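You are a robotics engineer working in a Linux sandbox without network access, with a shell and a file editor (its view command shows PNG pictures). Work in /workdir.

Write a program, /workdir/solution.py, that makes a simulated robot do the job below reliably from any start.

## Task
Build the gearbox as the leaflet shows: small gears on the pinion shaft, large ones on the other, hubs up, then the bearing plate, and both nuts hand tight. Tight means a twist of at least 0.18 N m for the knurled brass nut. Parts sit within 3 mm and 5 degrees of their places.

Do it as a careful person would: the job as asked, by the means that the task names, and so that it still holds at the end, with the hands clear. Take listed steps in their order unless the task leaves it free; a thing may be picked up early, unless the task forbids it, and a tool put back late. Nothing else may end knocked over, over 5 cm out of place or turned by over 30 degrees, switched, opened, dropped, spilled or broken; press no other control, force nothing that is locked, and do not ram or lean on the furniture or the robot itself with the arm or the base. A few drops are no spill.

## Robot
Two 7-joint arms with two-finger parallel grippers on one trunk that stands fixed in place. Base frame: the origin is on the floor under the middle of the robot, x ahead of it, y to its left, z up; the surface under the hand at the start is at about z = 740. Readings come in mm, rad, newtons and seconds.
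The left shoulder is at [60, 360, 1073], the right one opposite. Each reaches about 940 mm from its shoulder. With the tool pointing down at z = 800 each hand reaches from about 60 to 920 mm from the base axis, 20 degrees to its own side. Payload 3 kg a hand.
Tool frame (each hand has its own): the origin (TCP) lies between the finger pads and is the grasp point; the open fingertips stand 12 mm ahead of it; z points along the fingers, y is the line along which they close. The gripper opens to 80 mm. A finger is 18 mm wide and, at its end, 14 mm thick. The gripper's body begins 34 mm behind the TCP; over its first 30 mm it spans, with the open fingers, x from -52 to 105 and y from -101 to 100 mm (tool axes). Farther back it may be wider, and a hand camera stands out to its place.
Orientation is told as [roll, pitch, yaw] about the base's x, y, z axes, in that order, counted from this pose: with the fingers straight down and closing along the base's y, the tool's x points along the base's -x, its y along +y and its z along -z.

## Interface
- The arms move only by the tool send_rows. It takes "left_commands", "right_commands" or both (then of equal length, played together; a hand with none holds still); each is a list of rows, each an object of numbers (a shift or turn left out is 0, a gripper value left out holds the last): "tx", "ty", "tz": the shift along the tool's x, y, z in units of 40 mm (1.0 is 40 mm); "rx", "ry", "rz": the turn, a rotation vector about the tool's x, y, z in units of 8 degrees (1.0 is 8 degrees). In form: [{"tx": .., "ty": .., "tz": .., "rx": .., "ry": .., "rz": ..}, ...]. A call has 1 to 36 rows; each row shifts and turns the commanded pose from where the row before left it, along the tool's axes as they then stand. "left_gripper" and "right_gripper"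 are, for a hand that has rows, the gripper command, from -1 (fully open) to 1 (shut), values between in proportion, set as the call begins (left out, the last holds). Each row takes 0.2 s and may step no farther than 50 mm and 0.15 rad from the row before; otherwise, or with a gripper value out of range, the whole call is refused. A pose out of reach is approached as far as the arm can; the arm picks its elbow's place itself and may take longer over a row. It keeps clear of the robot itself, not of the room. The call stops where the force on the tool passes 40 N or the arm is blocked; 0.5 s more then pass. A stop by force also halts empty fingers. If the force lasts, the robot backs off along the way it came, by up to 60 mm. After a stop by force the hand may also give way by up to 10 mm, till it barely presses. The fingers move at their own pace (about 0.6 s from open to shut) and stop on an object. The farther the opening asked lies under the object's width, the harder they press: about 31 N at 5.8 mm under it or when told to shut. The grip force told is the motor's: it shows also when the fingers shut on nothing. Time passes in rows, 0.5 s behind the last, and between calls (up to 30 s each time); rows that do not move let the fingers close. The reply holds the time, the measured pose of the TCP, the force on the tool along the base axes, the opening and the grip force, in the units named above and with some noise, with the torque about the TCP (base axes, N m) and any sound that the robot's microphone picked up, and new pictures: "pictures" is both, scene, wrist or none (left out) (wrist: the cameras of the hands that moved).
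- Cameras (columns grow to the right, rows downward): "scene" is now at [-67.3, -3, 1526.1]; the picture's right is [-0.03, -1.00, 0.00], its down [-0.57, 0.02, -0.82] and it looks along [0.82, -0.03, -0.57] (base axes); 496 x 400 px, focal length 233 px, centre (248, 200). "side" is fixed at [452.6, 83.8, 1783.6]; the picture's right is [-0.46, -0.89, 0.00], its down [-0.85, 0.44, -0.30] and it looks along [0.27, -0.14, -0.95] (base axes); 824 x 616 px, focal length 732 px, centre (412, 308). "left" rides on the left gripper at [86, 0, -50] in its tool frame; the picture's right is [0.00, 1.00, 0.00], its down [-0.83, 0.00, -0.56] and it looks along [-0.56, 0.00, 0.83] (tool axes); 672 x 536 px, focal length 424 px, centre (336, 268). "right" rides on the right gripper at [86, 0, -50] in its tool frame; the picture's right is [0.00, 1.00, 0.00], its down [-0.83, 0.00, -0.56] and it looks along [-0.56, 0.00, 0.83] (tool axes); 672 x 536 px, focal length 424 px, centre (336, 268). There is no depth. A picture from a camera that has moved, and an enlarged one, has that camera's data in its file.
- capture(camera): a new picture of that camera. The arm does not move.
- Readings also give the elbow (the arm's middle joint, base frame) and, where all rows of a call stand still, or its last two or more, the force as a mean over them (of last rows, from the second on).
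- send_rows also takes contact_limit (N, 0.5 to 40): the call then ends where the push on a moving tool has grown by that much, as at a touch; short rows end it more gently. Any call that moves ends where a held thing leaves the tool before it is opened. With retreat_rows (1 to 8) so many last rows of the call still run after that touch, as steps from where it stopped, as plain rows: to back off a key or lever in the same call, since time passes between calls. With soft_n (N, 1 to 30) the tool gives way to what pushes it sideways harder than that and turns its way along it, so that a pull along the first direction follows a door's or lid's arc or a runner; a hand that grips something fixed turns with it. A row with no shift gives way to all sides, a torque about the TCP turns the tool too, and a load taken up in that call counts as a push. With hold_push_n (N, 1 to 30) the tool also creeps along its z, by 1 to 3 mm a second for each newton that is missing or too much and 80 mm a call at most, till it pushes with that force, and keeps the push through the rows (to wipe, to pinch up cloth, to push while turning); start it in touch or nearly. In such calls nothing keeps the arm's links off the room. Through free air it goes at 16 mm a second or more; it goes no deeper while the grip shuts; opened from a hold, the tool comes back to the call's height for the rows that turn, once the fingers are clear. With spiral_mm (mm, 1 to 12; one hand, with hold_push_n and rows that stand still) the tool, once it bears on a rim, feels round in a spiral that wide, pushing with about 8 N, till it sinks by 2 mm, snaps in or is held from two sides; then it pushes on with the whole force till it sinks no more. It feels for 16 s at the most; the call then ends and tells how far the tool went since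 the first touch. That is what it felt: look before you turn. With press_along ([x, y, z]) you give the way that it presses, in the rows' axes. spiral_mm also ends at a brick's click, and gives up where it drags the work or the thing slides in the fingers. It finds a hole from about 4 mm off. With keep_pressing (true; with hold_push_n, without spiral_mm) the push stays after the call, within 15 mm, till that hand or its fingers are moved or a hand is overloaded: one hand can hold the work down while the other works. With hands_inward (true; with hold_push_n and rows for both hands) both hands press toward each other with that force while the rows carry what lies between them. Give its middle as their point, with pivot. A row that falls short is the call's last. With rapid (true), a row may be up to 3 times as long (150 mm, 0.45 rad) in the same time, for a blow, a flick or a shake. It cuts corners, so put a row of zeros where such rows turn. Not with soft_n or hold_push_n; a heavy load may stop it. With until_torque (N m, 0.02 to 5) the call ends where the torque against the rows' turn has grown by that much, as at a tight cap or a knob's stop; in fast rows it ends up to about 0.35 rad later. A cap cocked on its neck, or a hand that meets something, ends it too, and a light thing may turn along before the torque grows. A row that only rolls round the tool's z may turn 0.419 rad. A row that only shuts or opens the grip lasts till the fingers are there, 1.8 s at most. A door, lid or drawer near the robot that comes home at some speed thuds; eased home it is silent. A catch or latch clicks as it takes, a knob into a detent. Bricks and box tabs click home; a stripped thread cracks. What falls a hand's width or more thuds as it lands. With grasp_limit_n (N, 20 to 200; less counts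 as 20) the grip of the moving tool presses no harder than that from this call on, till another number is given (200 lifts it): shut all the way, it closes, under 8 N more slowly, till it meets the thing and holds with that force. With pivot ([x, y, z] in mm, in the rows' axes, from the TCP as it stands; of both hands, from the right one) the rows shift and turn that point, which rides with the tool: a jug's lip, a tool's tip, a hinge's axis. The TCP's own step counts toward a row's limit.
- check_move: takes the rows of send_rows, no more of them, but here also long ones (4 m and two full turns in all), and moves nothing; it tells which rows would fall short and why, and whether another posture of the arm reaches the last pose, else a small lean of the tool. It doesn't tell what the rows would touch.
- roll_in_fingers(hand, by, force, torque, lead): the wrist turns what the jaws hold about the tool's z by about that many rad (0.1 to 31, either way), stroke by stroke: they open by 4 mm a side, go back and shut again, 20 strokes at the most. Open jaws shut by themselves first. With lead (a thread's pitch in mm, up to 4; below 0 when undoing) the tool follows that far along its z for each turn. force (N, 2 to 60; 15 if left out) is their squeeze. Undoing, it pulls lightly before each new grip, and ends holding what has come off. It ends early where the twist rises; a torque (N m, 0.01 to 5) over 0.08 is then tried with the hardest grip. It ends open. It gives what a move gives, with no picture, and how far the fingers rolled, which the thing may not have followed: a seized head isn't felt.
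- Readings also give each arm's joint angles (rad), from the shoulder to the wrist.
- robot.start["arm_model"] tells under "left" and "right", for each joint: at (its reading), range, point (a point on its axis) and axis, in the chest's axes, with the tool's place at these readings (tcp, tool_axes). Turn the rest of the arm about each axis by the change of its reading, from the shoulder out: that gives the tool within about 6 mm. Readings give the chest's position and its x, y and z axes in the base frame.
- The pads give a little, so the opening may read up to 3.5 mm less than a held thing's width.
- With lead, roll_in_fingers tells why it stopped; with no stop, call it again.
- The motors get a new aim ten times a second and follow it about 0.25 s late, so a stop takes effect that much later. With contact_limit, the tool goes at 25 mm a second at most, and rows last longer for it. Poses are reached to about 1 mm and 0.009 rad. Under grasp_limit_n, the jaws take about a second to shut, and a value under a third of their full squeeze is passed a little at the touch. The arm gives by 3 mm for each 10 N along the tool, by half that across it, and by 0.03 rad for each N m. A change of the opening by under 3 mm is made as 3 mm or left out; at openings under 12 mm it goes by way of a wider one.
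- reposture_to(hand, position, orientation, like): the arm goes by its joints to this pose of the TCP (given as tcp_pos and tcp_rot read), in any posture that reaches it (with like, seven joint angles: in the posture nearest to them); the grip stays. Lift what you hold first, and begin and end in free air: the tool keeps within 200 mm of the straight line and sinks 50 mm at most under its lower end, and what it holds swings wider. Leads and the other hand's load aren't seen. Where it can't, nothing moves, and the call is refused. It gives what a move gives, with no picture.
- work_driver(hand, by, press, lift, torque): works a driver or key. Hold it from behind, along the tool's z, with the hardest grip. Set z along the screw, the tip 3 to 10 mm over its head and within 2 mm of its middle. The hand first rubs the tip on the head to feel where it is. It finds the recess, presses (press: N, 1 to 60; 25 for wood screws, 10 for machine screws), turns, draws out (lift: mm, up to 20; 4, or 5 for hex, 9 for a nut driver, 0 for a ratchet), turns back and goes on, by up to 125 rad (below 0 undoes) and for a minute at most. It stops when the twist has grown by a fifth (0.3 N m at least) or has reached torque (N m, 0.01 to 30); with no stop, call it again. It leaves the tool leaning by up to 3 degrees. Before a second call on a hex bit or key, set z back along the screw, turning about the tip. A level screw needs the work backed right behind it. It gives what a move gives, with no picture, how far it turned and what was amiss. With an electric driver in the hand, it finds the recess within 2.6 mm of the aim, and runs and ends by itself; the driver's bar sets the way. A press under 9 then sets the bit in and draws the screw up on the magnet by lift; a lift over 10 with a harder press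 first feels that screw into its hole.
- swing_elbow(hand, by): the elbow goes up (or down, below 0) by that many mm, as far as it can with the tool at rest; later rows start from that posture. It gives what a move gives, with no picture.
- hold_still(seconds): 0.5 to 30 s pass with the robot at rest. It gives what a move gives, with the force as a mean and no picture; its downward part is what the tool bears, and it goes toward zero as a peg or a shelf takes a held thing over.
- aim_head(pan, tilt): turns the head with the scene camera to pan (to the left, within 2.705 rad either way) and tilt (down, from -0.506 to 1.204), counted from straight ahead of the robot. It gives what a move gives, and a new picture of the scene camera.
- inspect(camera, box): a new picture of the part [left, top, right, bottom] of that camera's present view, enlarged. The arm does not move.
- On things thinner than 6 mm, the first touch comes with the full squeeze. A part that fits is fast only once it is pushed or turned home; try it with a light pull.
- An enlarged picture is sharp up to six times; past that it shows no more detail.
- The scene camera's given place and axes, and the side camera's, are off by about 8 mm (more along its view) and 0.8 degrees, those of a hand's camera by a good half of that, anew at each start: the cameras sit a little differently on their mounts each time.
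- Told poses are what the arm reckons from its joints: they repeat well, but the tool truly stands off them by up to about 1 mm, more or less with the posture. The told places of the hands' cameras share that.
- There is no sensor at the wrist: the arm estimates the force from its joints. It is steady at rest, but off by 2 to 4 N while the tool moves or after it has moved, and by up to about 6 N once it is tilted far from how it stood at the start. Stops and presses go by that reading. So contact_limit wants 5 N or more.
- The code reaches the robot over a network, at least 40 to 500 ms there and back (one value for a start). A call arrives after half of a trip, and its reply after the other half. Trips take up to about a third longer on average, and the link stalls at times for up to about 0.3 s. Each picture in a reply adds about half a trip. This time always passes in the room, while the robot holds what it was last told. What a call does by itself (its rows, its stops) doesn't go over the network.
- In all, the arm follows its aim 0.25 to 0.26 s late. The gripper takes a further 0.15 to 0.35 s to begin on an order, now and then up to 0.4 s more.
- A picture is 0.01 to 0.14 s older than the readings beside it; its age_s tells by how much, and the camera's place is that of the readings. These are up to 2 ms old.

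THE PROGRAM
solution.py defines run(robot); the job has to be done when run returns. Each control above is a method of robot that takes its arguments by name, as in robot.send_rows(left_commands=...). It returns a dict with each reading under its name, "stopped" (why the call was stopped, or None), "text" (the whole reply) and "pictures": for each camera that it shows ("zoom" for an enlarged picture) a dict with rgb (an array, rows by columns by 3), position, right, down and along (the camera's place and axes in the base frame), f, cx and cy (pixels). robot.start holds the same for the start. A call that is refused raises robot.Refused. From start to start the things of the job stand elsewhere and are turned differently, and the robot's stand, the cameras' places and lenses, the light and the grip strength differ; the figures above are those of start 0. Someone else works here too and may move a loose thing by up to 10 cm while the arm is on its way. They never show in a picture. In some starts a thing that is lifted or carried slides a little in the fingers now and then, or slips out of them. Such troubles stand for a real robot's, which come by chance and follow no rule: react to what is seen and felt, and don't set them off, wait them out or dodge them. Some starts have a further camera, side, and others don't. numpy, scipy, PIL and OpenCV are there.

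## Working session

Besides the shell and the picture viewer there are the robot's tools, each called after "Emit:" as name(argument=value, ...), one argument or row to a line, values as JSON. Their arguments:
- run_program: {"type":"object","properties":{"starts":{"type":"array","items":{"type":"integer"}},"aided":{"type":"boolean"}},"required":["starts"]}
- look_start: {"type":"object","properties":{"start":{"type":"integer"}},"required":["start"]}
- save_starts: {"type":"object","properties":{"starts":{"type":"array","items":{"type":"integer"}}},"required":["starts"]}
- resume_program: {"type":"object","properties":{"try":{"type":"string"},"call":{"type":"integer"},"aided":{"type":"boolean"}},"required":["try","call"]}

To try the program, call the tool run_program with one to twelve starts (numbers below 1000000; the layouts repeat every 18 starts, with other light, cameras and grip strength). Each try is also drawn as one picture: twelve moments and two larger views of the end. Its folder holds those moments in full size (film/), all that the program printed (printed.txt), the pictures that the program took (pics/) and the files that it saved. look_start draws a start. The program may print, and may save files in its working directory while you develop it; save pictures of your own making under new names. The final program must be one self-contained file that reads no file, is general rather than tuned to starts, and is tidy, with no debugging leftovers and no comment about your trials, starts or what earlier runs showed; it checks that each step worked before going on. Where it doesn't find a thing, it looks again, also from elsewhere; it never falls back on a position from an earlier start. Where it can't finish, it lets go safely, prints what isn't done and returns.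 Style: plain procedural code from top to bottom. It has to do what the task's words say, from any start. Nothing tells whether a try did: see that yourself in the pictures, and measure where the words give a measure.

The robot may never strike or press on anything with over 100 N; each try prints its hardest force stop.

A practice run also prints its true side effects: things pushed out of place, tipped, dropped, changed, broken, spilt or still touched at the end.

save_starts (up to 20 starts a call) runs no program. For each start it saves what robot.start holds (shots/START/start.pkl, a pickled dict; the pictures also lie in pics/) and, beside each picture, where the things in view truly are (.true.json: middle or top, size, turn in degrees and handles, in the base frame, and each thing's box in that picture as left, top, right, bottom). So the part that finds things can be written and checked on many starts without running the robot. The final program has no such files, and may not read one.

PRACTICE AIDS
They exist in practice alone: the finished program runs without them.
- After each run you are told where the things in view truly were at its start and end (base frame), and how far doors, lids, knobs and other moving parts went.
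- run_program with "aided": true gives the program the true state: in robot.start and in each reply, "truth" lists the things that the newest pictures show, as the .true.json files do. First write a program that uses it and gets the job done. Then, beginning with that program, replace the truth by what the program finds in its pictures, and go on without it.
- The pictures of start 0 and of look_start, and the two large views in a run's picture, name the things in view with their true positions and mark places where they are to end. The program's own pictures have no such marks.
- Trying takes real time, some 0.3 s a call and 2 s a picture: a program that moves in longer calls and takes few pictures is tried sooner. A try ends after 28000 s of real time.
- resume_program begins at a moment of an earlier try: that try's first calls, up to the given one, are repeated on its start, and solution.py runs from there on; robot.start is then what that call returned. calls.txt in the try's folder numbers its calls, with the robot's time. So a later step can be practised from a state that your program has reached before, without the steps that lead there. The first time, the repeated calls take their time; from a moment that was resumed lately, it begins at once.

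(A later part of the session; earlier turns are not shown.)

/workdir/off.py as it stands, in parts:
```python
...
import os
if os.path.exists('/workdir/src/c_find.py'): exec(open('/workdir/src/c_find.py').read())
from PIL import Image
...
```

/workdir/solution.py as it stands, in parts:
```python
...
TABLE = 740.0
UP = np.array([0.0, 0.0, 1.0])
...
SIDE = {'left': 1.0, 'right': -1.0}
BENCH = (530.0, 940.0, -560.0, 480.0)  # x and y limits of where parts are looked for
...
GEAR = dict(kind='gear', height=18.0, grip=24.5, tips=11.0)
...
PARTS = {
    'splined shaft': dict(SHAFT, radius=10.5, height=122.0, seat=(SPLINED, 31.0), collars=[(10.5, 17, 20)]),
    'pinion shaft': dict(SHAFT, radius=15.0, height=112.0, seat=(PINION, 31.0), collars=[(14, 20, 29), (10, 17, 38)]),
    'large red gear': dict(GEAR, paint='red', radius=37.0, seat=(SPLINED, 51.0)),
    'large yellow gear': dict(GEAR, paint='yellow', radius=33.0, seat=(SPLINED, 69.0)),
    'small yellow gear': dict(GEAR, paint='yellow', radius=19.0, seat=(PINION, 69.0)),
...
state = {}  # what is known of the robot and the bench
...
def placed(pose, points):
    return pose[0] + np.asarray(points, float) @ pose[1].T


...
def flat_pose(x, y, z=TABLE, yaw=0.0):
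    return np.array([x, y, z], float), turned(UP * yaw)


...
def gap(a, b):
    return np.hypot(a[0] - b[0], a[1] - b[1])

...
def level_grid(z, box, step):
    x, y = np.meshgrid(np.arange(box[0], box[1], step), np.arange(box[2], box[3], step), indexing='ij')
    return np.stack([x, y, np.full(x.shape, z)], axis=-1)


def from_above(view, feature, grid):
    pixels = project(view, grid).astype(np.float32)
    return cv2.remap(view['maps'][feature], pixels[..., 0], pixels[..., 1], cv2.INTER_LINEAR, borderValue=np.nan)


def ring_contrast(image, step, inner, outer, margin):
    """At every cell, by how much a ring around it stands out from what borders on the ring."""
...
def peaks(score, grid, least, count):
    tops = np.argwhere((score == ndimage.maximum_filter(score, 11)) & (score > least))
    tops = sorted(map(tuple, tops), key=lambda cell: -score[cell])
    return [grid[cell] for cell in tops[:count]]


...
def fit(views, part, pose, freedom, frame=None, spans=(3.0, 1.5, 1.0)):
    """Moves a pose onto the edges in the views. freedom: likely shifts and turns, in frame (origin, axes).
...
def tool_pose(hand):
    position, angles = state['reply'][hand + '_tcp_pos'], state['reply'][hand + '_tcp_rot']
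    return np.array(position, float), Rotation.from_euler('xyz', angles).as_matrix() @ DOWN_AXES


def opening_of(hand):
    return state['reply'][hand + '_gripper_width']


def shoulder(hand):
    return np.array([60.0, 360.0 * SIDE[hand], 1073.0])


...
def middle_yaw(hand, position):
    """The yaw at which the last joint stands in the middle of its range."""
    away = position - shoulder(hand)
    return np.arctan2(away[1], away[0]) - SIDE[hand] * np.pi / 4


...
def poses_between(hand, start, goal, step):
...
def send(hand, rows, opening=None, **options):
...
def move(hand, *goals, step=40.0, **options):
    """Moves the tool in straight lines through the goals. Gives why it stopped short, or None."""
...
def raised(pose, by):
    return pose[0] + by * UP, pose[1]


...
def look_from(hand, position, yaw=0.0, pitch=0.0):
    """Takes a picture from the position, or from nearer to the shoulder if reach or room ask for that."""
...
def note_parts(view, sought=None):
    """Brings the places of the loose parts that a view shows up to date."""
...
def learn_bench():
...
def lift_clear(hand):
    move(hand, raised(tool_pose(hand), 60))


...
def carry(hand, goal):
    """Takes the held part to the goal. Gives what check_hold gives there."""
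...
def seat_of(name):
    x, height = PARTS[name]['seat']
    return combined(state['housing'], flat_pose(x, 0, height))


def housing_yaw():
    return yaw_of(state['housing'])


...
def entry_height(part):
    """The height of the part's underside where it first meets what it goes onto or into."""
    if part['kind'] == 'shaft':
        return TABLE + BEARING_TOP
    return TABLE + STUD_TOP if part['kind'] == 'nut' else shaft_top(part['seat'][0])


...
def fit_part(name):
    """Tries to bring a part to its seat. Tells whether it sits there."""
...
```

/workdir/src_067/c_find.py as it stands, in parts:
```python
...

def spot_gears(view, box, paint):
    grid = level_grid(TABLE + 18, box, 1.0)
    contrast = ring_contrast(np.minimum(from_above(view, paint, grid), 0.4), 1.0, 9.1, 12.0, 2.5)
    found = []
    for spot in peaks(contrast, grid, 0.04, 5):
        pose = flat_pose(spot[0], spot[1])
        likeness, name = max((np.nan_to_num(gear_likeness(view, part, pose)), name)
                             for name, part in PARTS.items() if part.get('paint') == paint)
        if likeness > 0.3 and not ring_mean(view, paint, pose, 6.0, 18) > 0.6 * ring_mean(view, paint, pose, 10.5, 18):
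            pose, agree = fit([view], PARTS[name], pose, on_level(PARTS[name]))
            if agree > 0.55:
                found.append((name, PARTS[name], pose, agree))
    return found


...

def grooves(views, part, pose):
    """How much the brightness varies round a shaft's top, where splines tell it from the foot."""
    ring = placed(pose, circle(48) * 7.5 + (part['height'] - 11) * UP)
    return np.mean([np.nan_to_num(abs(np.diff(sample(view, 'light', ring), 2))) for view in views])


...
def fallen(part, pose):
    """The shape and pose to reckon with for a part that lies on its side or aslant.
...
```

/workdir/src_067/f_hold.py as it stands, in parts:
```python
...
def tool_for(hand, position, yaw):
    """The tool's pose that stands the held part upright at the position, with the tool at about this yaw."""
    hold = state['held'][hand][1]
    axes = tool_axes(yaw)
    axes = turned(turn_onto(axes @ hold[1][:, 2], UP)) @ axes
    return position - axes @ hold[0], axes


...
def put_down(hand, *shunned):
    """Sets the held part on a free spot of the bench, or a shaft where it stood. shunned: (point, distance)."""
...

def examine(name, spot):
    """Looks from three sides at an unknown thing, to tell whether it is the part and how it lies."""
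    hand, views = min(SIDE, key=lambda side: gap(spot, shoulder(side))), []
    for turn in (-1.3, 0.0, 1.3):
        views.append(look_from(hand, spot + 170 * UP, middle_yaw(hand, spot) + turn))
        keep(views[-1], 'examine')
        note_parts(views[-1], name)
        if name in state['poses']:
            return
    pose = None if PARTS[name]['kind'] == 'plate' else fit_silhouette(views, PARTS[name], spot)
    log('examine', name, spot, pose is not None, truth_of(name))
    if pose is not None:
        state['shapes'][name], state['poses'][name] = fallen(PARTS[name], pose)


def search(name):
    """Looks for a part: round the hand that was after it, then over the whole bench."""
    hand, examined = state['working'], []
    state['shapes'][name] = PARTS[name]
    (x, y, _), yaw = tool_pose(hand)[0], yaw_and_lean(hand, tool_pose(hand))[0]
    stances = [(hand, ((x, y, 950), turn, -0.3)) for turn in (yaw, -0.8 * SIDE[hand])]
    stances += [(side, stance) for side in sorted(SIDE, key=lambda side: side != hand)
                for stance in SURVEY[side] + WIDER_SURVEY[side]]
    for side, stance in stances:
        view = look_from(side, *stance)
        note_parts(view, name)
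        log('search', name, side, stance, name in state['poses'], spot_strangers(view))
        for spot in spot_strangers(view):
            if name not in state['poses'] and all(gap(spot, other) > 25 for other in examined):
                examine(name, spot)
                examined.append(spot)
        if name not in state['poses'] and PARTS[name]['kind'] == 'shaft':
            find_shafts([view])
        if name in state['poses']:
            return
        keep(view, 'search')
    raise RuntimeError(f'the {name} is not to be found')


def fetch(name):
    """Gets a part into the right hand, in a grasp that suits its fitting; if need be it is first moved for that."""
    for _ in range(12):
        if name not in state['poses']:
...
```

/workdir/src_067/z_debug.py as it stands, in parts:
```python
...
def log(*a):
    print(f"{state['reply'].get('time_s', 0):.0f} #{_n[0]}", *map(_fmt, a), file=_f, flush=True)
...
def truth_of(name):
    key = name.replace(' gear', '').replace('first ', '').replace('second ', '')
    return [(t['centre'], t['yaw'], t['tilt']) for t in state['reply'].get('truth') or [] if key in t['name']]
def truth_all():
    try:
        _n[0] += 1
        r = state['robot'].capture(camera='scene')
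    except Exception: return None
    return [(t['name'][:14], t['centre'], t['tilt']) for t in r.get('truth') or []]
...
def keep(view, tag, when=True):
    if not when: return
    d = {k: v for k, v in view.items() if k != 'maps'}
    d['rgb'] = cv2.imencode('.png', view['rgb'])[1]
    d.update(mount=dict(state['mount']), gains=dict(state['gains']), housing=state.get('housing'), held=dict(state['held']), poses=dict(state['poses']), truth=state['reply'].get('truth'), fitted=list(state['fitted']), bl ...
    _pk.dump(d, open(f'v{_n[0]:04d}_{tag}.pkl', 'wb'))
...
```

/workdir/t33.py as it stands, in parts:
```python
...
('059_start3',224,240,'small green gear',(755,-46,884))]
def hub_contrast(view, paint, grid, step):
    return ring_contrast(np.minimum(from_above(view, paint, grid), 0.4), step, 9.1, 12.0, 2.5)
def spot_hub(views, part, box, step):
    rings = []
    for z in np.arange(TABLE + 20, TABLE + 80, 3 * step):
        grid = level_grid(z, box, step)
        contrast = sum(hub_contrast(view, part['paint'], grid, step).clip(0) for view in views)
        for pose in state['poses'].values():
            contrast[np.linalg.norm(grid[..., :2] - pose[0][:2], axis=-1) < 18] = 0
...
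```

```bash
cd /workdir && cat sub.py && cat mk.sh && cat src/z_debug.py && python - <<'E'
def sub(f,a,b):
    s=open(f).read(); assert s.count(a)==1,(f,a,s.count(a)); open(f,'w').write(s.replace(a,b))
sub('src/c_find.py','''def spot_gears(view, box, paint):
    grid = level_grid(TABLE + 18, box, 1.0)
    contrast = ring_contrast(np.minimum(from_above(view, paint, grid), 0.4), 1.0, 9.1, 12.0, 2.5)
    found = []
    for spot in peaks(contrast, grid, 0.04, 5):
''','''def hub_contrast(view, paint, grid, step):
    return ring_contrast(np.minimum(from_above(view, paint, grid), 0.4), step, 9.1, 12.0, 2.5)


def spot_gears(view, box, paint):
    grid, found = level_grid(TABLE + 18, box, 1.0), []
    for spot in peaks(hub_contrast(view, paint, grid, 1.0), grid, 0.04, 5):
''')
sub('src/c_find.py','''def grooves(views''','''def spot_hub(views, paint):
    """The point, at any height, where all the views together show an unknown hub of this paint most plainly."""
    rings = []
    for z in np.arange(TABLE + 20, TABLE + 80, 4.5):
        grid = level_grid(z, BENCH, 1.5)
        contrast = sum(hub_contrast(view, paint, grid, 1.5).clip(0) for view in views)
        for pose in state['poses'].values():
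            contrast[np.linalg.norm(grid[..., :2] - pose[0][:2], axis=-1) < 18] = 0
        rings.append((contrast.max(), grid.reshape(-1, 3)[contrast.argmax()]))
    return max(rings, key=lambda ring: ring[0])[1]


def grooves(views''')
sub('src/f_hold.py','''def examine(name, spot):
    """Looks from three sides at an unknown thing, to tell whether it is the part and how it lies."""
    hand, views = min(SIDE, key=lambda side: gap(spot, shoulder(side))), []
    for turn in (-1.3, 0.0, 1.3):
        views.append(look_from(hand, spot + 170 * UP, middle_yaw(hand, spot) + turn))
        keep(views[-1], 'examine')
        note_parts(views[-1], name)
''','''def look_round(spot):
    """Yields near views of a spot from three sides."""
    hand = min(SIDE, key=lambda side: gap(spot, shoulder(side)))
    for turn in (-1.3, 0.0, 1.3):
        yield look_from(hand, spot + 170 * UP, middle_yaw(hand, spot) + turn)


def examine(name, spot):
    """Tells from near views whether an unknown thing on the bench is the part, and notes how it lies."""
    views = []
    for view in look_round(spot):
        views.append(view)
        keep(view, 'examine')
        note_parts(view, name)
''')
sub('src/f_hold.py','''def search(name):
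    """Looks for a part: round the hand that was after it, then over the whole bench."""
    hand, examined = state['working'], []
''','''def examine_hub(name, spot):
    """Tells from near views whether the gear lies on top of something with its hub at the spot, and notes how."""
    part, pose = PARTS[name], flat_pose(*(spot - GEAR['height'] * UP))
    pose, agree = fit(list(look_round(spot)), part, pose, (3, 3, 3, 0.2, 0.2, 1e-5), spans=(4.0, 3.0, 2.0, 1.5, 1.0))
    log('examine hub', name, spot, placed(pose, 9 * UP), pose[1][:, 2], agree, truth_of(name))
    if agree > 0.55:
        level = pose[1][2, 2] > 0.995
        state['shapes'][name], state['poses'][name] = (part, flat_pose(*pose[0])) if level else fallen(part, pose)


def search(name):
    """Looks for a part: round the hand that was after it, then over the whole bench."""
    hand, views, examined = state['working'], [], []
''')
sub('src/f_hold.py','''        keep(view, 'search')
    raise RuntimeError(f'the {name} is not to be found')
''','''        keep(view, 'search')
        views.append(view)
    if PARTS[name]['kind'] == 'gear':
        examine_hub(name, spot_hub(views, PARTS[name]['paint']))
    if name not in state['poses']:
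        raise RuntimeError(f'the {name} is not to be found')
''')
E
cat > x10.py <<'E'

# test: gears are dropped on the housing or near it
_rng = np.random.default_rng()
def _drop(name):
    part = PARTS[name]; seat = seat_of(name)
    goal = tool_for('right', np.array([seat[0][0], seat[0][1], entry_height(part) + 15]), housing_yaw())
    up = raised(tool_pose('right'), max(goal[0][2] + 3 - tool_pose('right')[0][2], 60))
    goal = raised(goal, up[0][2] - goal[0][2])
    path = poses_between('right', up, goal, 10.0)
    ok = [k for k, p in enumerate(path) if 25 < gap(p[0], seat[0]) < 75] or [0]
    k = int(_rng.choice(ok)) + 1
    move('right', up, *path[:k], step=21.0)
    if opening_of('right') < part['grip'] - 4: del state['held']['right']; return
    del state['held']['right']
    here = tool_pose('right')[0]
    send('right', [{}] * 10, part['grip'] + 5)
    key = name.replace(' gear', '')
    log('DROP', name, here, [t[1:] for t in truth_all() or [] if key[:14] in t[0]])
def run(robot):
    state.update(robot=robot, reply=robot.start, aim={}, held={}, poses={}, shapes=dict(PARTS), fitted=[],
                 leaflet=[], touches=[], stood={},
                 mount={hand: np.zeros(6) for hand in SIDE}, gains={hand: np.ones(3) for hand in SIDE})
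    learn_bench()
    for name in ('splined shaft', 'pinion shaft'):
        if fit_part(name): state['fitted'].append(name)
    for name in _NAMES:
        try:
            fetch(name)
            for _ in range(_COUNT):
                _drop(name); fetch(name); log('GOT', name)
            put_down('right')
        except RuntimeError as why:
            log('FAILED', why); print(why)
            for hand in list(state['held']): put_down(hand)
_NAMES = ['large red gear', 'small yellow gear', 'small green gear']
_COUNT = 1
E
sh mk.sh x10.py; python -c "import ast;ast.parse(open('solution.py').read())"
```

```text
def sub(p, pairs):
    s=open(p).read()
    for a,b in pairs:
        assert a in s, (p,a)
        s=s.replace(a,b)
    open(p,'w').write(s)
def between(p,a,b,new):
    s=open(p).read();i=s.index(a);j=s.index(b,i) if b else len(s)
    open(p,'w').write(s[:i]+new+s[j:])
#!/bin/sh
# build the library plus a test file that defines its own run()
cd /workdir && cat src/[a-g]_*.py src/z_debug.py $1 > solution.py


# ---- debugging aids (development only)
import pickle as _pk
_f = open('log.txt', 'w')
_j = open('joints.txt', 'w')
_n = [0]
def _fmt(a):
    if isinstance(a, np.ndarray): return '[' + ' '.join(_fmt(v) for v in a) + ']'
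    if isinstance(a, (float, np.floating)): return f'{a:.1f}' if abs(a) > 20 else f'{a:.2f}' if abs(a) > 1 else f'{a:.3f}'
    if isinstance(a, (tuple, list)): return '(' + ' '.join(_fmt(v) for v in a) + ')'
    if isinstance(a, dict): return '{' + ', '.join(f'{k}: {_fmt(v)}' for k, v in a.items()) + '}'
    return str(a)
def log(*a):
    print(f"{state['reply'].get('time_s', 0):.0f} #{_n[0]}", *map(_fmt, a), file=_f, flush=True)
_command = command
def command(control, **arguments):
    _n[0] += 1
    reply = _command(control, **arguments)
    print(_n[0], control, *[_fmt(np.array(reply[h + k])) for h in ('right', 'left') for k in ('_tcp_pos', '_tcp_rot', '_joint angles', '_elbow')], reply.get('stopped'), file=_j, flush=True)
    if reply.get('stopped') and 'contact_limit' not in arguments: log('   STOP', control, reply['stopped'][:150], [reply[h + '_tcp_pos'] for h in SIDE])
    for l in reply['text'].split('\n'):
        if 'sound' in l.lower() or 'heard' in l.lower(): log('   SOUND', l[:150])
    return reply
def truth_of(name):
    key = name.replace(' gear', '').replace('first ', '').replace('second ', '')
    return [(t['centre'], t['yaw'], t['tilt']) for t in state['reply'].get('truth') or [] if key in t['name']]
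def truth_all():
    try:
        _n[0] += 1
        r = state['robot'].capture(camera='scene')
    except Exception: return None
    return [(t['name'][:14], t['centre'], t['tilt']) for t in r.get('truth') or []]
def truth_hold(hand, name):
    T = [(placed(inverted(tool_pose(hand)), c), t) for c, y, t in truth_of(name)]
    return ('TRUE', [(c, t) for c, t in T if np.linalg.norm(c) < 90])
def keep(view, tag, when=True):
    if not when: return
    d = {k: v for k, v in view.items() if k != 'maps'}
    d['rgb'] = cv2.imencode('.png', view['rgb'])[1]
    d.update(mount=dict(state['mount']), gains=dict(state['gains']), housing=state.get('housing'), held=dict(state['held']), poses=dict(state['poses']), truth=state['reply'].get('truth'), fitted=list(state['fitted']), block=state.get('block'), leaflet=state['leaflet'], shapes=dict(state['shapes']), sockets=dict(state['stood']))
    _pk.dump(d, open(f'v{_n[0]:04d}_{tag}.pkl', 'wb'))
def truth_now(key):
    try:
        _n[0] += 1
        r = state['robot'].capture(camera='right')
    except Exception: return None
    return [(t['centre'], t['yaw']) for t in r.get('truth') or [] if key in t['name'] and t['centre'][2] > 800]
```

Emit:
run_program(
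  starts=[0,1,2,3,4,5],
  aided=true,
)

```text
start 0: the program ran to its end; ended at 478 s after 236 calls; force stops 0; side effects: none; picture: runs/067_start0/film.png
truly, at the start (base frame, mm): pinion shaft middle [855.0, -272.0, 804.0], turned -106.0 degrees; splined shaft middle [836.0, -339.0, 809.0], turned -106.0 degrees; large red marked gear middle [610.0, -265.0, 749.0], turned -63.0 degrees; large yellow marked gear middle [729.0, 220.0, 749.0], turned -114.0 degrees; small yellow marked gear middle [588.0, -374.0, 749.0], turned 106.0 degrees; large green marked gear middle [729.0, -214.0, 749.0], turned -147.0 degrees; small green marked gear middle [599.0, 206.0, 749.0], turned 134.0 degrees; large blue marked gear middle [717.0, -313.0, 749.0], turned -157.0 degrees; small blue marked gear middle [602.0, 299.0, 749.0], turned 171.0 degrees; bearing plate middle [629.0, -44.0, 746.0], turned -85.0 degrees; knurled brass nut middle [606.0, 116.0, 747.0], turned -13.0 degrees; knurled brass nut middle [895.0, 175.0, 747.0], turned -5.0 degrees
truly, at the end (base frame, mm): pinion shaft middle [760.0, -46.0, 827.0], turned -110.0 degrees; splined shaft middle [760.0, -94.0, 832.0], turned -107.0 degrees; large red marked gear middle [570.0, -159.0, 749.0], turned 37.0 degrees; large yellow marked gear middle [729.0, 220.0, 749.0], turned -114.0 degrees; small yellow marked gear middle [721.0, -94.0, 779.0], turned -113.0 degrees; large green marked gear middle [729.0, -215.0, 749.0], turned -144.0 degrees; small green marked gear middle [726.0, -30.0, 790.0], turned 44.0 degrees; large blue marked gear middle [717.0, -313.0, 749.0], turned -157.0 degrees; small blue marked gear middle [602.0, 299.0, 749.0], turned 171.0 degrees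; bearing plate middle [629.0, -44.0, 746.0], turned -85.0 degrees; knurled brass nut middle [606.0, 116.0, 747.0], turned -13.0 degrees; knurled brass nut middle [895.0, 175.0, 747.0], turned -5.0 degrees; shaft block middle [845.0, -306.0, 752.0], turned -106.0 degrees; leaflet middle [1084.0, -59.0, 873.0], turned -96.0 degrees
the small yellow gear is not to be found
the small green gear is not to be found

start 1: the program ran to its end; ended at 486 s after 207 calls; force stops 0; side effects: none; picture: runs/067_start1/film.png
truly, at the start (base frame, mm): pinion shaft middle [887.0, -235.0, 804.0], turned -87.0 degrees; splined shaft middle [890.0, -305.0, 809.0], turned -87.0 degrees; large red marked gear middle [609.0, -213.0, 749.0], turned -58.0 degrees; large yellow marked gear middle [698.0, 169.0, 749.0], turned -106.0 degrees; small yellow marked gear middle [629.0, -318.0, 749.0], turned 63.0 degrees; large green marked gear middle [780.0, -245.0, 749.0], turned -171.0 degrees; small green marked gear middle [581.0, 186.0, 749.0], turned 140.0 degrees; large blue marked gear middle [786.0, -346.0, 749.0], turned -142.0 degrees; small blue marked gear middle [714.0, 327.0, 749.0], turned 152.0 degrees; bearing plate middle [644.0, -37.0, 746.0], turned -98.0 degrees; knurled brass nut middle [580.0, -33.0, 747.0], turned 10.0 degrees; knurled brass nut middle [773.0, 150.0, 747.0], turned 13.0 degrees; shaft block middle [888.0, -270.0, 752.0], turned -87.0 degrees
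truly, at the end (base frame, mm): pinion shaft middle [760.0, -46.0, 827.0], turned -83.0 degrees; splined shaft middle [760.0, -94.0, 832.0], turned -85.0 degrees; large red marked gear middle [570.0, -170.0, 749.0], turned 52.0 degrees; large yellow marked gear middle [698.0, 169.0, 749.0], turned -106.0 degrees; small yellow marked gear middle [731.0, -66.0, 783.0], turned -21.0 degrees; large green marked gear middle [780.0, -245.0, 749.0], turned -171.0 degrees; small green marked gear middle [740.0, 25.0, 790.0], turned 140.0 degrees; large blue marked gear middle [786.0, -346.0, 749.0], turned -142.0 degrees; small blue marked gear middle [714.0, 327.0, 749.0], turned 152.0 degrees; bearing plate middle [644.0, -37.0, 746.0], turned -98.0 degrees; knurled brass nut middle [580.0, -33.0, 747.0], turned 10.0 degrees; knurled brass nut middle [773.0, 150.0, 747.0], turned 13.0 degrees; shaft block middle [888.0, -270.0, 752.0], turned -87.0 degrees; leaflet middle [1058.0, 74.0, 873.0], turned -90.0 degrees
the small yellow gear is not to be found
the small green gear is not to be found

start 2: the program ran to its end; ended at 646 s after 284 calls; force stops 0; side effects: none; picture: runs/067_start2/film.png
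truly, at the start (base frame, mm): pinion shaft middle [844.0, -264.0, 804.0], turned -73.0 degrees; splined shaft middle [864.0, -330.0, 809.0], turned -73.0 degrees; large red marked gear middle [605.0, -259.0, 749.0], turned -48.0 degrees; large yellow marked gear middle [711.0, 165.0, 749.0], turned -76.0 degrees; small yellow marked gear middle [577.0, -361.0, 749.0], turned 85.0 degrees; large green marked gear middle [719.0, -245.0, 749.0], turned -136.0 degrees; small green marked gear middle [610.0, 206.0, 749.0], turned 101.0 degrees; large blue marked gear middle [725.0, -373.0, 749.0], turned 167.0 degrees; small blue marked gear middle [750.0, 320.0, 749.0], turned 140.0 degrees; bearing plate middle [625.0, -40.0, 746.0], turned -94.0 degrees; knurled brass nut middle [663.0, 96.0, 747.0], turned 0.0 degrees; knurled brass nut middle [757.0, 246.0, 747.0], turned -9.0 degrees; shaft block middle [854.0, -297.0, 752.0], turned -73.0 degrees
truly, at the end (base frame, mm): pinion shaft middle [760.0, -46.0, 827.0], turned -74.0 degrees; splined shaft middle [760.0, -94.0, 832.0], turned -75.0 degrees; large red marked gear middle [611.0, -199.0, 749.0], turned 87.0 degrees; large yellow marked gear middle [711.0, 165.0, 749.0], turned -76.0 degrees; small yellow marked gear middle [727.0, -38.0, 783.0], turned 145.0 degrees; large green marked gear middle [719.0, -245.0, 749.0], turned -136.0 degrees; small green marked gear middle [727.0, -10.0, 794.0], turned 121.0 degrees; large blue marked gear middle [725.0, -373.0, 749.0], turned 167.0 degrees; small blue marked gear middle [750.0, 320.0, 749.0], turned 140.0 degrees; bearing plate middle [625.0, -39.0, 746.0], turned -94.0 degrees; knurled brass nut middle [663.0, 96.0, 747.0], turned 0.0 degrees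; knurled brass nut middle [757.0, 246.0, 747.0], turned -9.0 degrees; shaft block middle [854.0, -297.0, 752.0], turned -73.0 degrees; leaflet middle [1012.0, 30.0, 873.0], turned -99.0 degrees
the small yellow gear is not to be found
the small green gear is not to be found

start 3: the program ran to its end; ended at 519 s after 263 calls; force stops 0; side effects: none; picture: runs/067_start3/film.png
truly, at the start (base frame, mm): pinion shaft middle [848.0, -287.0, 804.0], turned -105.0 degrees; splined shaft middle [830.0, -354.0, 809.0], turned -105.0 degrees; large red marked gear middle [617.0, -287.0, 749.0], turned -60.0 degrees; large yellow marked gear middle [728.0, 180.0, 749.0], turned -128.0 degrees; small yellow marked gear middle [622.0, -428.0, 749.0], turned 104.0 degrees; large green marked gear middle [728.0, -263.0, 749.0], turned -121.0 degrees; small green marked gear middle [594.0, 200.0, 749.0], turned 121.0 degrees; large blue marked gear middle [698.0, -392.0, 749.0], turned 177.0 degrees; small blue marked gear middle [624.0, 312.0, 749.0], turned 120.0 degrees; bearing plate middle [589.0, -43.0, 746.0], turned -80.0 degrees; knurled brass nut middle [625.0, 102.0, 747.0], turned -19.0 degrees; knurled brass nut middle [706.0, 267.0, 747.0], turned 18.0 degrees
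truly, at the end (base frame, mm): pinion shaft middle [760.0, -46.0, 827.0], turned -101.0 degrees; splined shaft middle [760.0, -94.0, 832.0], turned -104.0 degrees; large red marked gear middle [570.0, -190.0, 749.0], turned 158.0 degrees; large yellow marked gear middle [728.0, 180.0, 749.0], turned -128.0 degrees; small yellow marked gear middle [733.0, -138.0, 790.0], turned -13.0 degrees; large green marked gear middle [728.0, -263.0, 749.0], turned -121.0 degrees; small green marked gear middle [730.0, -54.0, 787.0], turned -13.0 degrees; large blue marked gear middle [698.0, -392.0, 749.0], turned 177.0 degrees; small blue marked gear middle [624.0, 312.0, 749.0], turned 120.0 degrees; bearing plate middle [589.0, -43.0, 746.0], turned -80.0 degrees; knurled brass nut middle [625.0, 100.0, 747.0], turned -19.0 degrees; knurled brass nut middle [706.0, 267.0, 747.0], turned 18.0 degrees; shaft block middle [839.0, -320.0, 752.0], turned -105.0 degrees; leaflet middle [1013.0, -4.0, 873.0], turned -86.0 degrees
the small yellow gear is not to be found
the small green gear is not to be found

start 4: the program ran to its end; ended at 445 s after 229 calls; force stops 0; side effects: none; picture: runs/067_start4/film.png
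truly, at the start (base frame, mm): pinion shaft middle [869.0, -232.0, 804.0], turned -117.0 degrees; splined shaft middle [837.0, -294.0, 809.0], turned -117.0 degrees; large red marked gear middle [604.0, -246.0, 749.0], turned -57.0 degrees; large yellow marked gear middle [716.0, 205.0, 749.0], turned -122.0 degrees; small yellow marked gear middle [723.0, -315.0, 749.0], turned 101.0 degrees; large green marked gear middle [732.0, -218.0, 749.0], turned -138.0 degrees; small green marked gear middle [574.0, 162.0, 749.0], turned 131.0 degrees; large blue marked gear middle [788.0, -403.0, 749.0], turned 175.0 degrees; small blue marked gear middle [574.0, 254.0, 749.0], turned 152.0 degrees; bearing plate middle [630.0, -28.0, 746.0], turned -104.0 degrees; knurled brass nut middle [680.0, 125.0, 747.0], turned 6.0 degrees; knurled brass nut middle [792.0, 191.0, 747.0], turned -1.0 degrees; shaft block middle [853.0, -263.0, 752.0], turned -117.0 degrees
truly, at the end (base frame, mm): pinion shaft middle [760.0, -46.0, 827.0], turned -116.0 degrees; splined shaft middle [760.0, -94.0, 832.0], turned -115.0 degrees; large red marked gear middle [570.0, 59.0, 749.0], turned -23.0 degrees; large yellow marked gear middle [716.0, 205.0, 749.0], turned -122.0 degrees; small yellow marked gear middle [725.0, -52.0, 783.0], turned -140.0 degrees; large green marked gear middle [732.0, -218.0, 749.0], turned -138.0 degrees; small green marked gear middle [725.0, 3.0, 791.0], turned 145.0 degrees; large blue marked gear middle [788.0, -403.0, 749.0], turned 175.0 degrees; small blue marked gear middle [574.0, 254.0, 749.0], turned 152.0 degrees; bearing plate middle [630.0, -28.0, 746.0], turned -104.0 degrees; knurled brass nut middle [680.0, 125.0, 747.0], turned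 6.0 degrees; knurled brass nut middle [792.0, 191.0, 747.0], turned -1.0 degrees; leaflet middle [1065.0, -55.0, 873.0], turned -85.0 degrees; shaft block middle [853.0, -263.0, 752.0], turned -118.0 degrees
the small yellow gear is not to be found
the small green gear is not to be found

start 5: the program ran to its end; ended at 492 s after 243 calls; force stops 0; side effects: none; picture: runs/067_start5/film.png
truly, at the start (base frame, mm): pinion shaft middle [866.0, -289.0, 804.0], turned -95.0 degrees; splined shaft middle [860.0, -359.0, 809.0], turned -95.0 degrees; large red marked gear middle [617.0, -220.0, 749.0], turned -68.0 degrees; large yellow marked gear middle [709.0, 176.0, 749.0], turned -86.0 degrees; small yellow marked gear middle [658.0, -422.0, 749.0], turned 111.0 degrees; large green marked gear middle [728.0, -232.0, 749.0], turned -144.0 degrees; small green marked gear middle [621.0, 168.0, 749.0], turned 122.0 degrees; large blue marked gear middle [739.0, -384.0, 749.0], turned 164.0 degrees; small blue marked gear middle [572.0, 252.0, 749.0], turned 155.0 degrees; bearing plate middle [588.0, -26.0, 746.0], turned -92.0 degrees; knurled brass nut middle [652.0, 51.0, 747.0], turned 15.0 degrees; knurled brass nut middle [731.0, 281.0, 747.0], turned 0.0 degrees
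truly, at the end (base frame, mm): pinion shaft middle [760.0, -46.0, 827.0], turned -93.0 degrees; splined shaft middle [760.0, -94.0, 832.0], turned -95.0 degrees; large red marked gear middle [609.0, -200.0, 749.0], turned -92.0 degrees; large yellow marked gear middle [709.0, 176.0, 749.0], turned -86.0 degrees; small yellow marked gear middle [720.0, -135.0, 788.0], turned 119.0 degrees; large green marked gear middle [728.0, -232.0, 749.0], turned -144.0 degrees; small green marked gear middle [599.0, 170.0, 749.0], turned -44.0 degrees; large blue marked gear middle [739.0, -384.0, 749.0], turned 164.0 degrees; small blue marked gear middle [572.0, 252.0, 749.0], turned 155.0 degrees; bearing plate middle [586.0, -26.0, 746.0], turned -94.0 degrees; knurled brass nut middle [652.0, 51.0, 747.0], turned 15.0 degrees; knurled brass nut middle [731.0, 281.0, 747.0], turned 0.0 degrees
the small yellow gear is not to be found
```

```bash
cd /workdir && for i in 0 1 2 3 4 5; do echo == $i; grep -h -E "DROP|examine hub|FAILED|GOT" runs/067_start$i/log.txt | cut -c1-260; done; ls runs/067_start0 | tail -8; cat mont.py
```

```text
== 0
150 #84 DROP large red gear [713.0 -147.2 932.8] (((620.0 -211.0 749.0) 180))
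226 #120 GOT large red gear
257 #137 DROP small yellow gear [747.4 -73.9 922.7] (((721.0 -94.0 779.0) 180))
353 #180 examine hub small yellow gear [710.0 211.0 760.0] [708.5 209.5 749.9] [0.125 0.147 0.981] 0.162 (((721.0 -94.0 779.0) -113.0 180))
353 #180 FAILED the small yellow gear is not to be found
382 #192 DROP small green gear [743.9 -20.7 923.0] (((726.0 -30.0 790.0) 174))
478 #236 examine hub small green gear [710.0 -224.0 760.0] [707.3 -224.8 744.1] [0.569 0.254 0.782] 0.231 (((726.0 -30.0 790.0) 44.0 174))
478 #236 FAILED the small green gear is not to be found
== 1
175 #82 DROP large red gear [720.9 -123.9 933.4] (((574.0 -172.0 749.0) 0))
195 #92 GOT large red gear
230 #108 DROP small yellow gear [746.7 -73.8 924.9] (((731.0 -66.0 783.0) 161))
342 #151 examine hub small yellow gear [690.5 184.0 778.0] [692.8 178.2 769.9] [-0.070 0.636 0.769] 0.188 (((731.0 -66.0 783.0) -21.0 161))
342 #151 FAILED the small yellow gear is not to be found
373 #163 DROP small green gear [724.2 1.60 923.3] (((740.0 25.0 790.0) 113))
486 #207 examine hub small green gear [759.5 -233.0 778.0] [755.9 -226.4 765.2] [0.421 -0.480 0.770] 0.124 (((740.0 25.0 790.0) 140.0 113))
486 #207 FAILED the small green gear is not to be found
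== 2
172 #84 DROP large red gear [731.7 -122.6 933.6] (((582.0 -14.00 750.0) 176))
261 #122 GOT large red gear
296 #139 DROP small yellow gear [737.8 -79.7 921.6] (((728.0 -28.0 785.0) 124))
412 #183 examine hub small yellow gear [729.5 -29.0 787.0] [728.8 -29.7 781.5] [-0.243 -0.081 0.967] 0.167 (((728.0 -28.0 785.0) 170.0 124))
412 #183 FAILED the small yellow gear is not to be found
439 #194 DROP small green gear [734.9 -4.00 923.7] (((727.0 -10.00 794.0) 141))
534 #238 examine hub small green gear [711.5 -227.0 800.5] [714.9 -233.6 774.6] [0.077 -0.191 0.979] 0.675 (((727.0 -10.00 794.0) 121.0 141))
646 #284 examine hub small green gear [701.0 -254.0 760.0] [698.2 -254.7 744.2] [0.577 0.306 0.757] 0.197 (((727.0 -10.00 794.0) 121.0 141))
646 #284 FAILED the small green gear is not to be found
== 3
142 #84 DROP large red gear [731.2 -133.5 935.3] (((618.0 181.0 752.0) 166))
272 #147 GOT large red gear
303 #164 DROP small yellow gear [743.6 -94.1 922.5] (((733.0 -138.0 790.0) 56))
400 #208 examine hub small yellow gear [729.5 -135.5 796.0] [733.5 -138.5 787.1] [-0.458 0.334 0.824] 0.325 (((733.0 -138.0 790.0) -13.00 56))
400 #208 FAILED the small yellow gear is not to be found
424 #219 DROP small green gear [743.4 -21.9 923.5] (((730.0 -54.0 787.0) 125))
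518 #263 examine hub small green gear [711.5 -249.5 778.0] [712.3 -249.5 771.2] [-0.078 0.048 0.996] 0.085 (((730.0 -54.0 787.0) -13.00 125))
518 #263 FAILED the small green gear is not to be found
== 4
141 #84 DROP large red gear [710.6 -141.3 934.4] (((650.0 -144.0 762.0) 22))
204 #115 GOT large red gear
232 #131 DROP small yellow gear [755.8 -84.2 924.1] (((725.0 -52.0 783.0) 151))
325 #174 examine hub small yellow gear [711.5 185.5 760.0] [713.0 192.0 747.9] [-0.127 -0.583 0.803] 0.278 (((725.0 -52.0 783.0) -140.0 151))
325 #174 FAILED the small yellow gear is not to be found
352 #186 DROP small green gear [720.1 -1.20 923.6] (((725.0 3.00 791.0) 49))
445 #229 examine hub small green gear [729.5 2.50 800.5] [725.3 1.59 786.4] [0.452 0.089 0.887] 0.359 (((725.0 3.00 791.0) 145.0 49))
445 #229 FAILED the small green gear is not to be found
== 5
152 #84 DROP large red gear [732.0 -119.2 933.3] (((615.0 -105.0 749.0) 178))
228 #122 GOT large red gear
260 #139 DROP small yellow gear [742.1 -112.4 923.5] (((720.0 -135.0 788.0) 96))
383 #191 examine hub small yellow gear [707.0 -140.0 800.5] [706.0 -142.7 793.8] [0.103 0.015 0.995] 0.132 (((720.0 -135.0 788.0) 119.0 96))
383 #191 FAILED the small yellow gear is not to be found
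408 #202 DROP small green gear [733.8 -4.30 922.8] (((608.0 -113.0 749.0) 178))
486 #238 GOT small green gear
v0215_search.pkl
v0217_search.pkl
v0219_search.pkl
v0221_search.pkl
v0223_search.pkl
v0225_search.pkl
v0227_search.pkl
v0229_search.pkl
import sys
from PIL import Image
def mont(files,out,cols=3,rot=180,sc=1.0):
    ims=[Image.open(f).convert('RGB').rotate(rot) for f in files]
    ims=[i.resize((int(i.width*sc),int(i.height*sc)),Image.LANCZOS) for i in ims]
    w=max(i.width for i in ims);h=max(i.height for i in ims)
    W=Image.new('RGB',(w*cols,h*((len(ims)+cols-1)//cols)))
    for k,i in enumerate(ims): W.paste(i,((k%cols)*w,(k//cols)*h))
    W.save(out)
if __name__=='__main__':
    mont(sys.argv[4:],'/workdir/pics/a.png',int(sys.argv[1]),int(sys.argv[2]),float(sys.argv[3]))
```

```bash
cd /workdir && cat > x11.py <<'E'

# test: gears are laid on top of other things and forgotten
_rng = np.random.default_rng()
def _lay(name, where):
    part = PARTS[name]
    if where == 'housing':
        p = placed(state['housing'], (_rng.uniform(125, 150), -_rng.uniform(-52, -40), 51))
    elif where == 'plate':
        p = placed(state['poses']['bearing plate'], (_rng.uniform(0, 48), _rng.uniform(-8, 8), 12))
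    else:
        p = placed(state['poses'][where], (-PARTS[where]['radius'] - 3, 0, 10)); p = state['poses'][where][0] + (-PARTS[where]['radius'] - 6, 0, 10)
    carry('right', tool_for('right', p + 6 * UP, -0.8))
    if 'right' not in state['held']: return
    del state['held']['right']
    send('right', [{}] * 6, part['grip'] + 12)
    lift_clear('right')
    key = name.replace(' gear', '')
    log('DROP', name, where, [t[1:] for t in truth_all() or [] if key[:14] in t[0]])
def run(robot):
    state.update(robot=robot, reply=robot.start, aim={}, held={}, poses={}, shapes=dict(PARTS), fitted=[],
                 leaflet=[], touches=[], stood={},
                 mount={hand: np.zeros(6) for hand in SIDE}, gains={hand: np.ones(3) for hand in SIDE})
    learn_bench()
    for name, where in (('large red gear', 'housing'), ('small yellow gear', 'plate'), ('small green gear', 'large green gear')):
        try:
            fetch(name)
            _lay(name, where); fetch(name); log('GOT', name)
            put_down('right')
        except RuntimeError as why:
            log('FAILED', why); print(why)
            for hand in list(state['held']): put_down(hand)
E
sh mk.sh x11.py; python -c "import ast;ast.parse(open('solution.py').read())"
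```

```text
(no output)
```

Emit:
run_program(
  starts=[0,3,6,9],
  aided=true,
)

```text
start 0: the program ran to its end; ended at 790 s after 379 calls; force stops 2, the hardest at 42 N; side effects: none; picture: runs/068_start0/film.png
truly, at the start (base frame, mm): pinion shaft middle [855.0, -272.0, 804.0], turned -106.0 degrees; splined shaft middle [836.0, -339.0, 809.0], turned -106.0 degrees; large red marked gear middle [610.0, -265.0, 749.0], turned -63.0 degrees; large yellow marked gear middle [729.0, 220.0, 749.0], turned -114.0 degrees; small yellow marked gear middle [588.0, -374.0, 749.0], turned 106.0 degrees; large green marked gear middle [729.0, -214.0, 749.0], turned -147.0 degrees; small green marked gear middle [599.0, 206.0, 749.0], turned 134.0 degrees; large blue marked gear middle [717.0, -313.0, 749.0], turned -157.0 degrees; small blue marked gear middle [602.0, 299.0, 749.0], turned 171.0 degrees; bearing plate middle [629.0, -44.0, 746.0], turned -85.0 degrees; knurled brass nut middle [606.0, 116.0, 747.0], turned -13.0 degrees; knurled brass nut middle [895.0, 175.0, 747.0], turned -5.0 degrees
truly, at the end (base frame, mm): pinion shaft middle [855.0, -272.0, 804.0], turned -106.0 degrees; splined shaft middle [836.0, -339.0, 809.0], turned -106.0 degrees; large red marked gear middle [570.0, -159.0, 749.0], turned -173.0 degrees; large yellow marked gear middle [729.0, 220.0, 749.0], turned -114.0 degrees; small yellow marked gear middle [622.0, -59.0, 761.0], turned 21.0 degrees; large green marked gear middle [729.0, -214.0, 749.0], turned -147.0 degrees; small green marked gear middle [640.0, -249.0, 749.0], turned 48.0 degrees; large blue marked gear middle [717.0, -313.0, 749.0], turned -157.0 degrees; small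 blue marked gear middle [602.0, 299.0, 749.0], turned 171.0 degrees; bearing plate middle [617.0, -46.0, 746.0], turned -72.0 degrees; knurled brass nut middle [604.0, 128.0, 747.0], turned -19.0 degrees; knurled brass nut middle [895.0, 175.0, 747.0], turned -5.0 degrees; shaft block middle [845.0, -306.0, 752.0], turned -106.0 degrees
the small yellow gear is not to be found
the small green gear met something on its way

start 3: the program ran to its end; ended at 273 s after 153 calls; force stops 1, the hardest at 40 N; side effects: none; picture: runs/068_start3/film.png
truly, at the start (base frame, mm): pinion shaft middle [848.0, -287.0, 804.0], turned -105.0 degrees; splined shaft middle [830.0, -354.0, 809.0], turned -105.0 degrees; large red marked gear middle [617.0, -287.0, 749.0], turned -60.0 degrees; large yellow marked gear middle [728.0, 180.0, 749.0], turned -128.0 degrees; small yellow marked gear middle [622.0, -428.0, 749.0], turned 104.0 degrees; large green marked gear middle [728.0, -263.0, 749.0], turned -121.0 degrees; small green marked gear middle [594.0, 200.0, 749.0], turned 121.0 degrees; large blue marked gear middle [698.0, -392.0, 749.0], turned 177.0 degrees; small blue marked gear middle [624.0, 312.0, 749.0], turned 120.0 degrees; bearing plate middle [589.0, -43.0, 746.0], turned -80.0 degrees; knurled brass nut middle [625.0, 102.0, 747.0], turned -19.0 degrees; knurled brass nut middle [706.0, 267.0, 747.0], turned 18.0 degrees
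truly, at the end (base frame, mm): pinion shaft middle [848.0, -287.0, 804.0], turned -105.0 degrees; splined shaft middle [830.0, -354.0, 809.0], turned -105.0 degrees; large red marked gear middle [611.0, -201.0, 749.0], turned -151.0 degrees; large yellow marked gear middle [728.0, 180.0, 749.0], turned -128.0 degrees; small yellow marked gear middle [620.0, -359.0, 749.0], turned 95.0 degrees; large green marked gear middle [728.0, -263.0, 749.0], turned -121.0 degrees; small green marked gear middle [690.0, -264.0, 755.0], turned 23.0 degrees; large blue marked gear middle [698.0, -392.0, 749.0], turned 177.0 degrees; small blue marked gear middle [624.0, 312.0, 749.0], turned 120.0 degrees; bearing plate middle [589.0, -43.0, 746.0], turned -80.0 degrees; knurled brass nut middle [625.0, 102.0, 747.0], turned -19.0 degrees; knurled brass nut middle [706.0, 267.0, 747.0], turned 18.0 degrees; shaft block middle [839.0, -320.0, 752.0], turned -105.0 degrees; leaflet middle [1013.0, -4.0, 873.0], turned -86.0 degrees
the large red gear met something on its way
the small green gear could not be taken

start 6: the program ran to its end; ended at 435 s after 204 calls; force stops 1, the hardest at 40 N; side effects: none; picture: runs/068_start6/film.png
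truly, at the start (base frame, mm): pinion shaft middle [848.0, -262.0, 804.0], turned -88.0 degrees; splined shaft middle [851.0, -332.0, 809.0], turned -88.0 degrees; large red marked gear middle [610.0, -239.0, 749.0], turned -86.0 degrees; large yellow marked gear middle [740.0, 202.0, 749.0], turned -95.0 degrees; small yellow marked gear middle [710.0, -437.0, 749.0], turned 88.0 degrees; large green marked gear middle [715.0, -208.0, 749.0], turned -137.0 degrees; small green marked gear middle [653.0, 92.0, 749.0], turned 99.0 degrees; large blue marked gear middle [729.0, -348.0, 749.0], turned -137.0 degrees; small blue marked gear middle [592.0, 286.0, 749.0], turned 168.0 degrees; bearing plate middle [581.0, -60.0, 746.0], turned -74.0 degrees; knurled brass nut middle [672.0, 162.0, 747.0], turned 16.0 degrees; knurled brass nut middle [842.0, 118.0, 747.0], turned 8.0 degrees; shaft block middle [849.0, -297.0, 752.0], turned -88.0 degrees
truly, at the end (base frame, mm): pinion shaft middle [848.0, -262.0, 804.0], turned -88.0 degrees; splined shaft middle [851.0, -332.0, 809.0], turned -88.0 degrees; large red marked gear middle [571.0, 130.0, 749.0], turned 164.0 degrees; large yellow marked gear middle [740.0, 202.0, 749.0], turned -95.0 degrees; small yellow marked gear middle [590.0, -74.0, 761.0], turned -2.0 degrees; large green marked gear middle [715.0, -208.0, 749.0], turned -137.0 degrees; small green marked gear middle [630.0, -240.0, 749.0], turned 54.0 degrees; large blue marked gear middle [729.0, -348.0, 749.0], turned -137.0 degrees; small blue marked gear middle [592.0, 286.0, 749.0], turned 168.0 degrees; bearing plate middle [581.0, -60.0, 746.0], turned -74.0 degrees; knurled brass nut middle [672.0, 162.0, 747.0], turned 16.0 degrees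; knurled brass nut middle [842.0, 118.0, 747.0], turned 8.0 degrees; shaft block middle [849.0, -297.0, 752.0], turned -88.0 degrees
the small yellow gear is not to be found
the small green gear met something on its way

start 9: the program ran to its end; ended at 854 s after 415 calls; force stops 1, the hardest at 40 N; side effects: none; picture: runs/068_start9/film.png
truly, at the start (base frame, mm): pinion shaft middle [842.0, -288.0, 804.0], turned -88.0 degrees; splined shaft middle [845.0, -358.0, 809.0], turned -88.0 degrees; large red marked gear middle [609.0, -250.0, 749.0], turned -81.0 degrees; large yellow marked gear middle [690.0, 167.0, 749.0], turned -79.0 degrees; small yellow marked gear middle [635.0, -360.0, 749.0], turned 101.0 degrees; large green marked gear middle [737.0, -238.0, 749.0], turned -157.0 degrees; small green marked gear middle [573.0, 165.0, 749.0], turned 125.0 degrees; large blue marked gear middle [746.0, -359.0, 749.0], turned -163.0 degrees; small blue marked gear middle [641.0, 259.0, 749.0], turned 159.0 degrees; bearing plate middle [591.0, -54.0, 746.0], turned -78.0 degrees; knurled brass nut middle [596.0, 73.0, 747.0], turned -28.0 degrees; knurled brass nut middle [831.0, 201.0, 747.0], turned -6.0 degrees
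truly, at the end (base frame, mm): pinion shaft middle [842.0, -288.0, 804.0], turned -88.0 degrees; splined shaft middle [845.0, -358.0, 809.0], turned -88.0 degrees; large red marked gear middle [570.0, -201.0, 749.0], turned -173.0 degrees; large yellow marked gear middle [690.0, 167.0, 749.0], turned -79.0 degrees; small yellow marked gear middle [593.0, -71.0, 761.0], turned 11.0 degrees; large green marked gear middle [737.0, -238.0, 749.0], turned -157.0 degrees; small green marked gear middle [649.0, -250.0, 749.0], turned 42.0 degrees; large blue marked gear middle [746.0, -359.0, 749.0], turned -163.0 degrees; small blue marked gear middle [641.0, 259.0, 749.0], turned 159.0 degrees; bearing plate middle [591.0, -54.0, 746.0], turned -78.0 degrees; knurled brass nut middle [596.0, 73.0, 747.0], turned -28.0 degrees; knurled brass nut middle [831.0, 201.0, 747.0], turned -6.0 degrees; shaft block middle [844.0, -323.0, 752.0], turned -88.0 degrees; leaflet middle [1042.0, -126.0, 873.0], turned -96.0 degrees
the small yellow gear could not be taken
the small green gear met something on its way
```

```bash
cd /workdir && for i in 0 3 6 9; do echo == $i; grep -h -E "DROP|examine hub|FAILED|GOT|drag|make room|touch" runs/068_start$i/log.txt | cut -c1-220; done
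```

```text
== 0
92 #52 DROP large red gear housing (((715.0 46.0 800.0) 11))
215 #103 examine hub large red gear [716.0 46.0 809.5] [714.4 46.1 799.9] [0.192 0.023 0.981] 0.998 (((715.0 46.0 800.0) -157.0 11))
215 #103 drag large red gear [-100.0 0.000 0.000]
241 #107   dragged [-32.1 -1.65 -3.27] stopped in row 16 (left hand): the force on the tool passed its limit at 40 N (the readings are from after the stop); the commanded pose is now the measured one
259 #116 drag large red gear [-70.7 70.7 0.000]
277 #120   dragged [-68.5 70.3 -35.9] None
298 #132 GOT large red gear
326 #150 DROP small yellow gear plate (((622.0 -59.0 761.0) 0))
761 #363 examine hub small yellow gear [710.0 211.0 760.0] [708.3 210.1 751.3] [0.115 0.118 0.986] 0.154 (((622.0 -59.0 761.0) 21.0 0))
761 #363 FAILED the small yellow gear is not to be found
783 #374 FAILED the small green gear met something on its way
== 3
86 #49 FAILED the large red gear met something on its way
124 #75 GOT small yellow gear
153 #93 DROP small green gear large green gear (((690.0 -264.0 755.0) 18))
273 #153 FAILED the small green gear could not be taken
== 6
91 #52 DROP large red gear housing (((714.0 49.0 800.0) 12))
236 #111 examine hub large red gear [716.0 49.0 809.5] [713.6 49.8 800.1] [0.199 0.011 0.980] 0.998 (((714.0 49.0 800.0) -177.0 12))
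236 #111 drag large red gear [-100.0 0.000 0.000]
265 #115   dragged [-99.1 0.192 -50.8] None
285 #127 GOT large red gear
313 #145 DROP small yellow gear plate (((590.0 -74.0 761.0) 0))
407 #188 examine hub small yellow gear [720.5 194.5 760.0] [719.0 194.6 751.4] [0.159 0.074 0.985] 0.128 (((590.0 -74.0 761.0) -2.00 0))
407 #188 FAILED the small yellow gear is not to be found
428 #199 FAILED the small green gear met something on its way
== 9
92 #52 DROP large red gear housing (((716.0 55.0 800.0) 11))
228 #109 examine hub large red gear [717.5 55.0 809.5] [716.0 54.8 799.7] [0.192 0.006 0.981] 1.000 (((716.0 55.0 800.0) -172.0 11))
228 #109 drag large red gear [-100.0 0.000 0.000]
258 #113   dragged [-98.9 -0.794 -31.2] None
318 #144 GOT large red gear
344 #162 DROP small yellow gear plate (((593.0 -71.0 761.0) 0))
829 #400 FAILED the small yellow gear could not be taken
847 #410 FAILED the small green gear met something on its way
```

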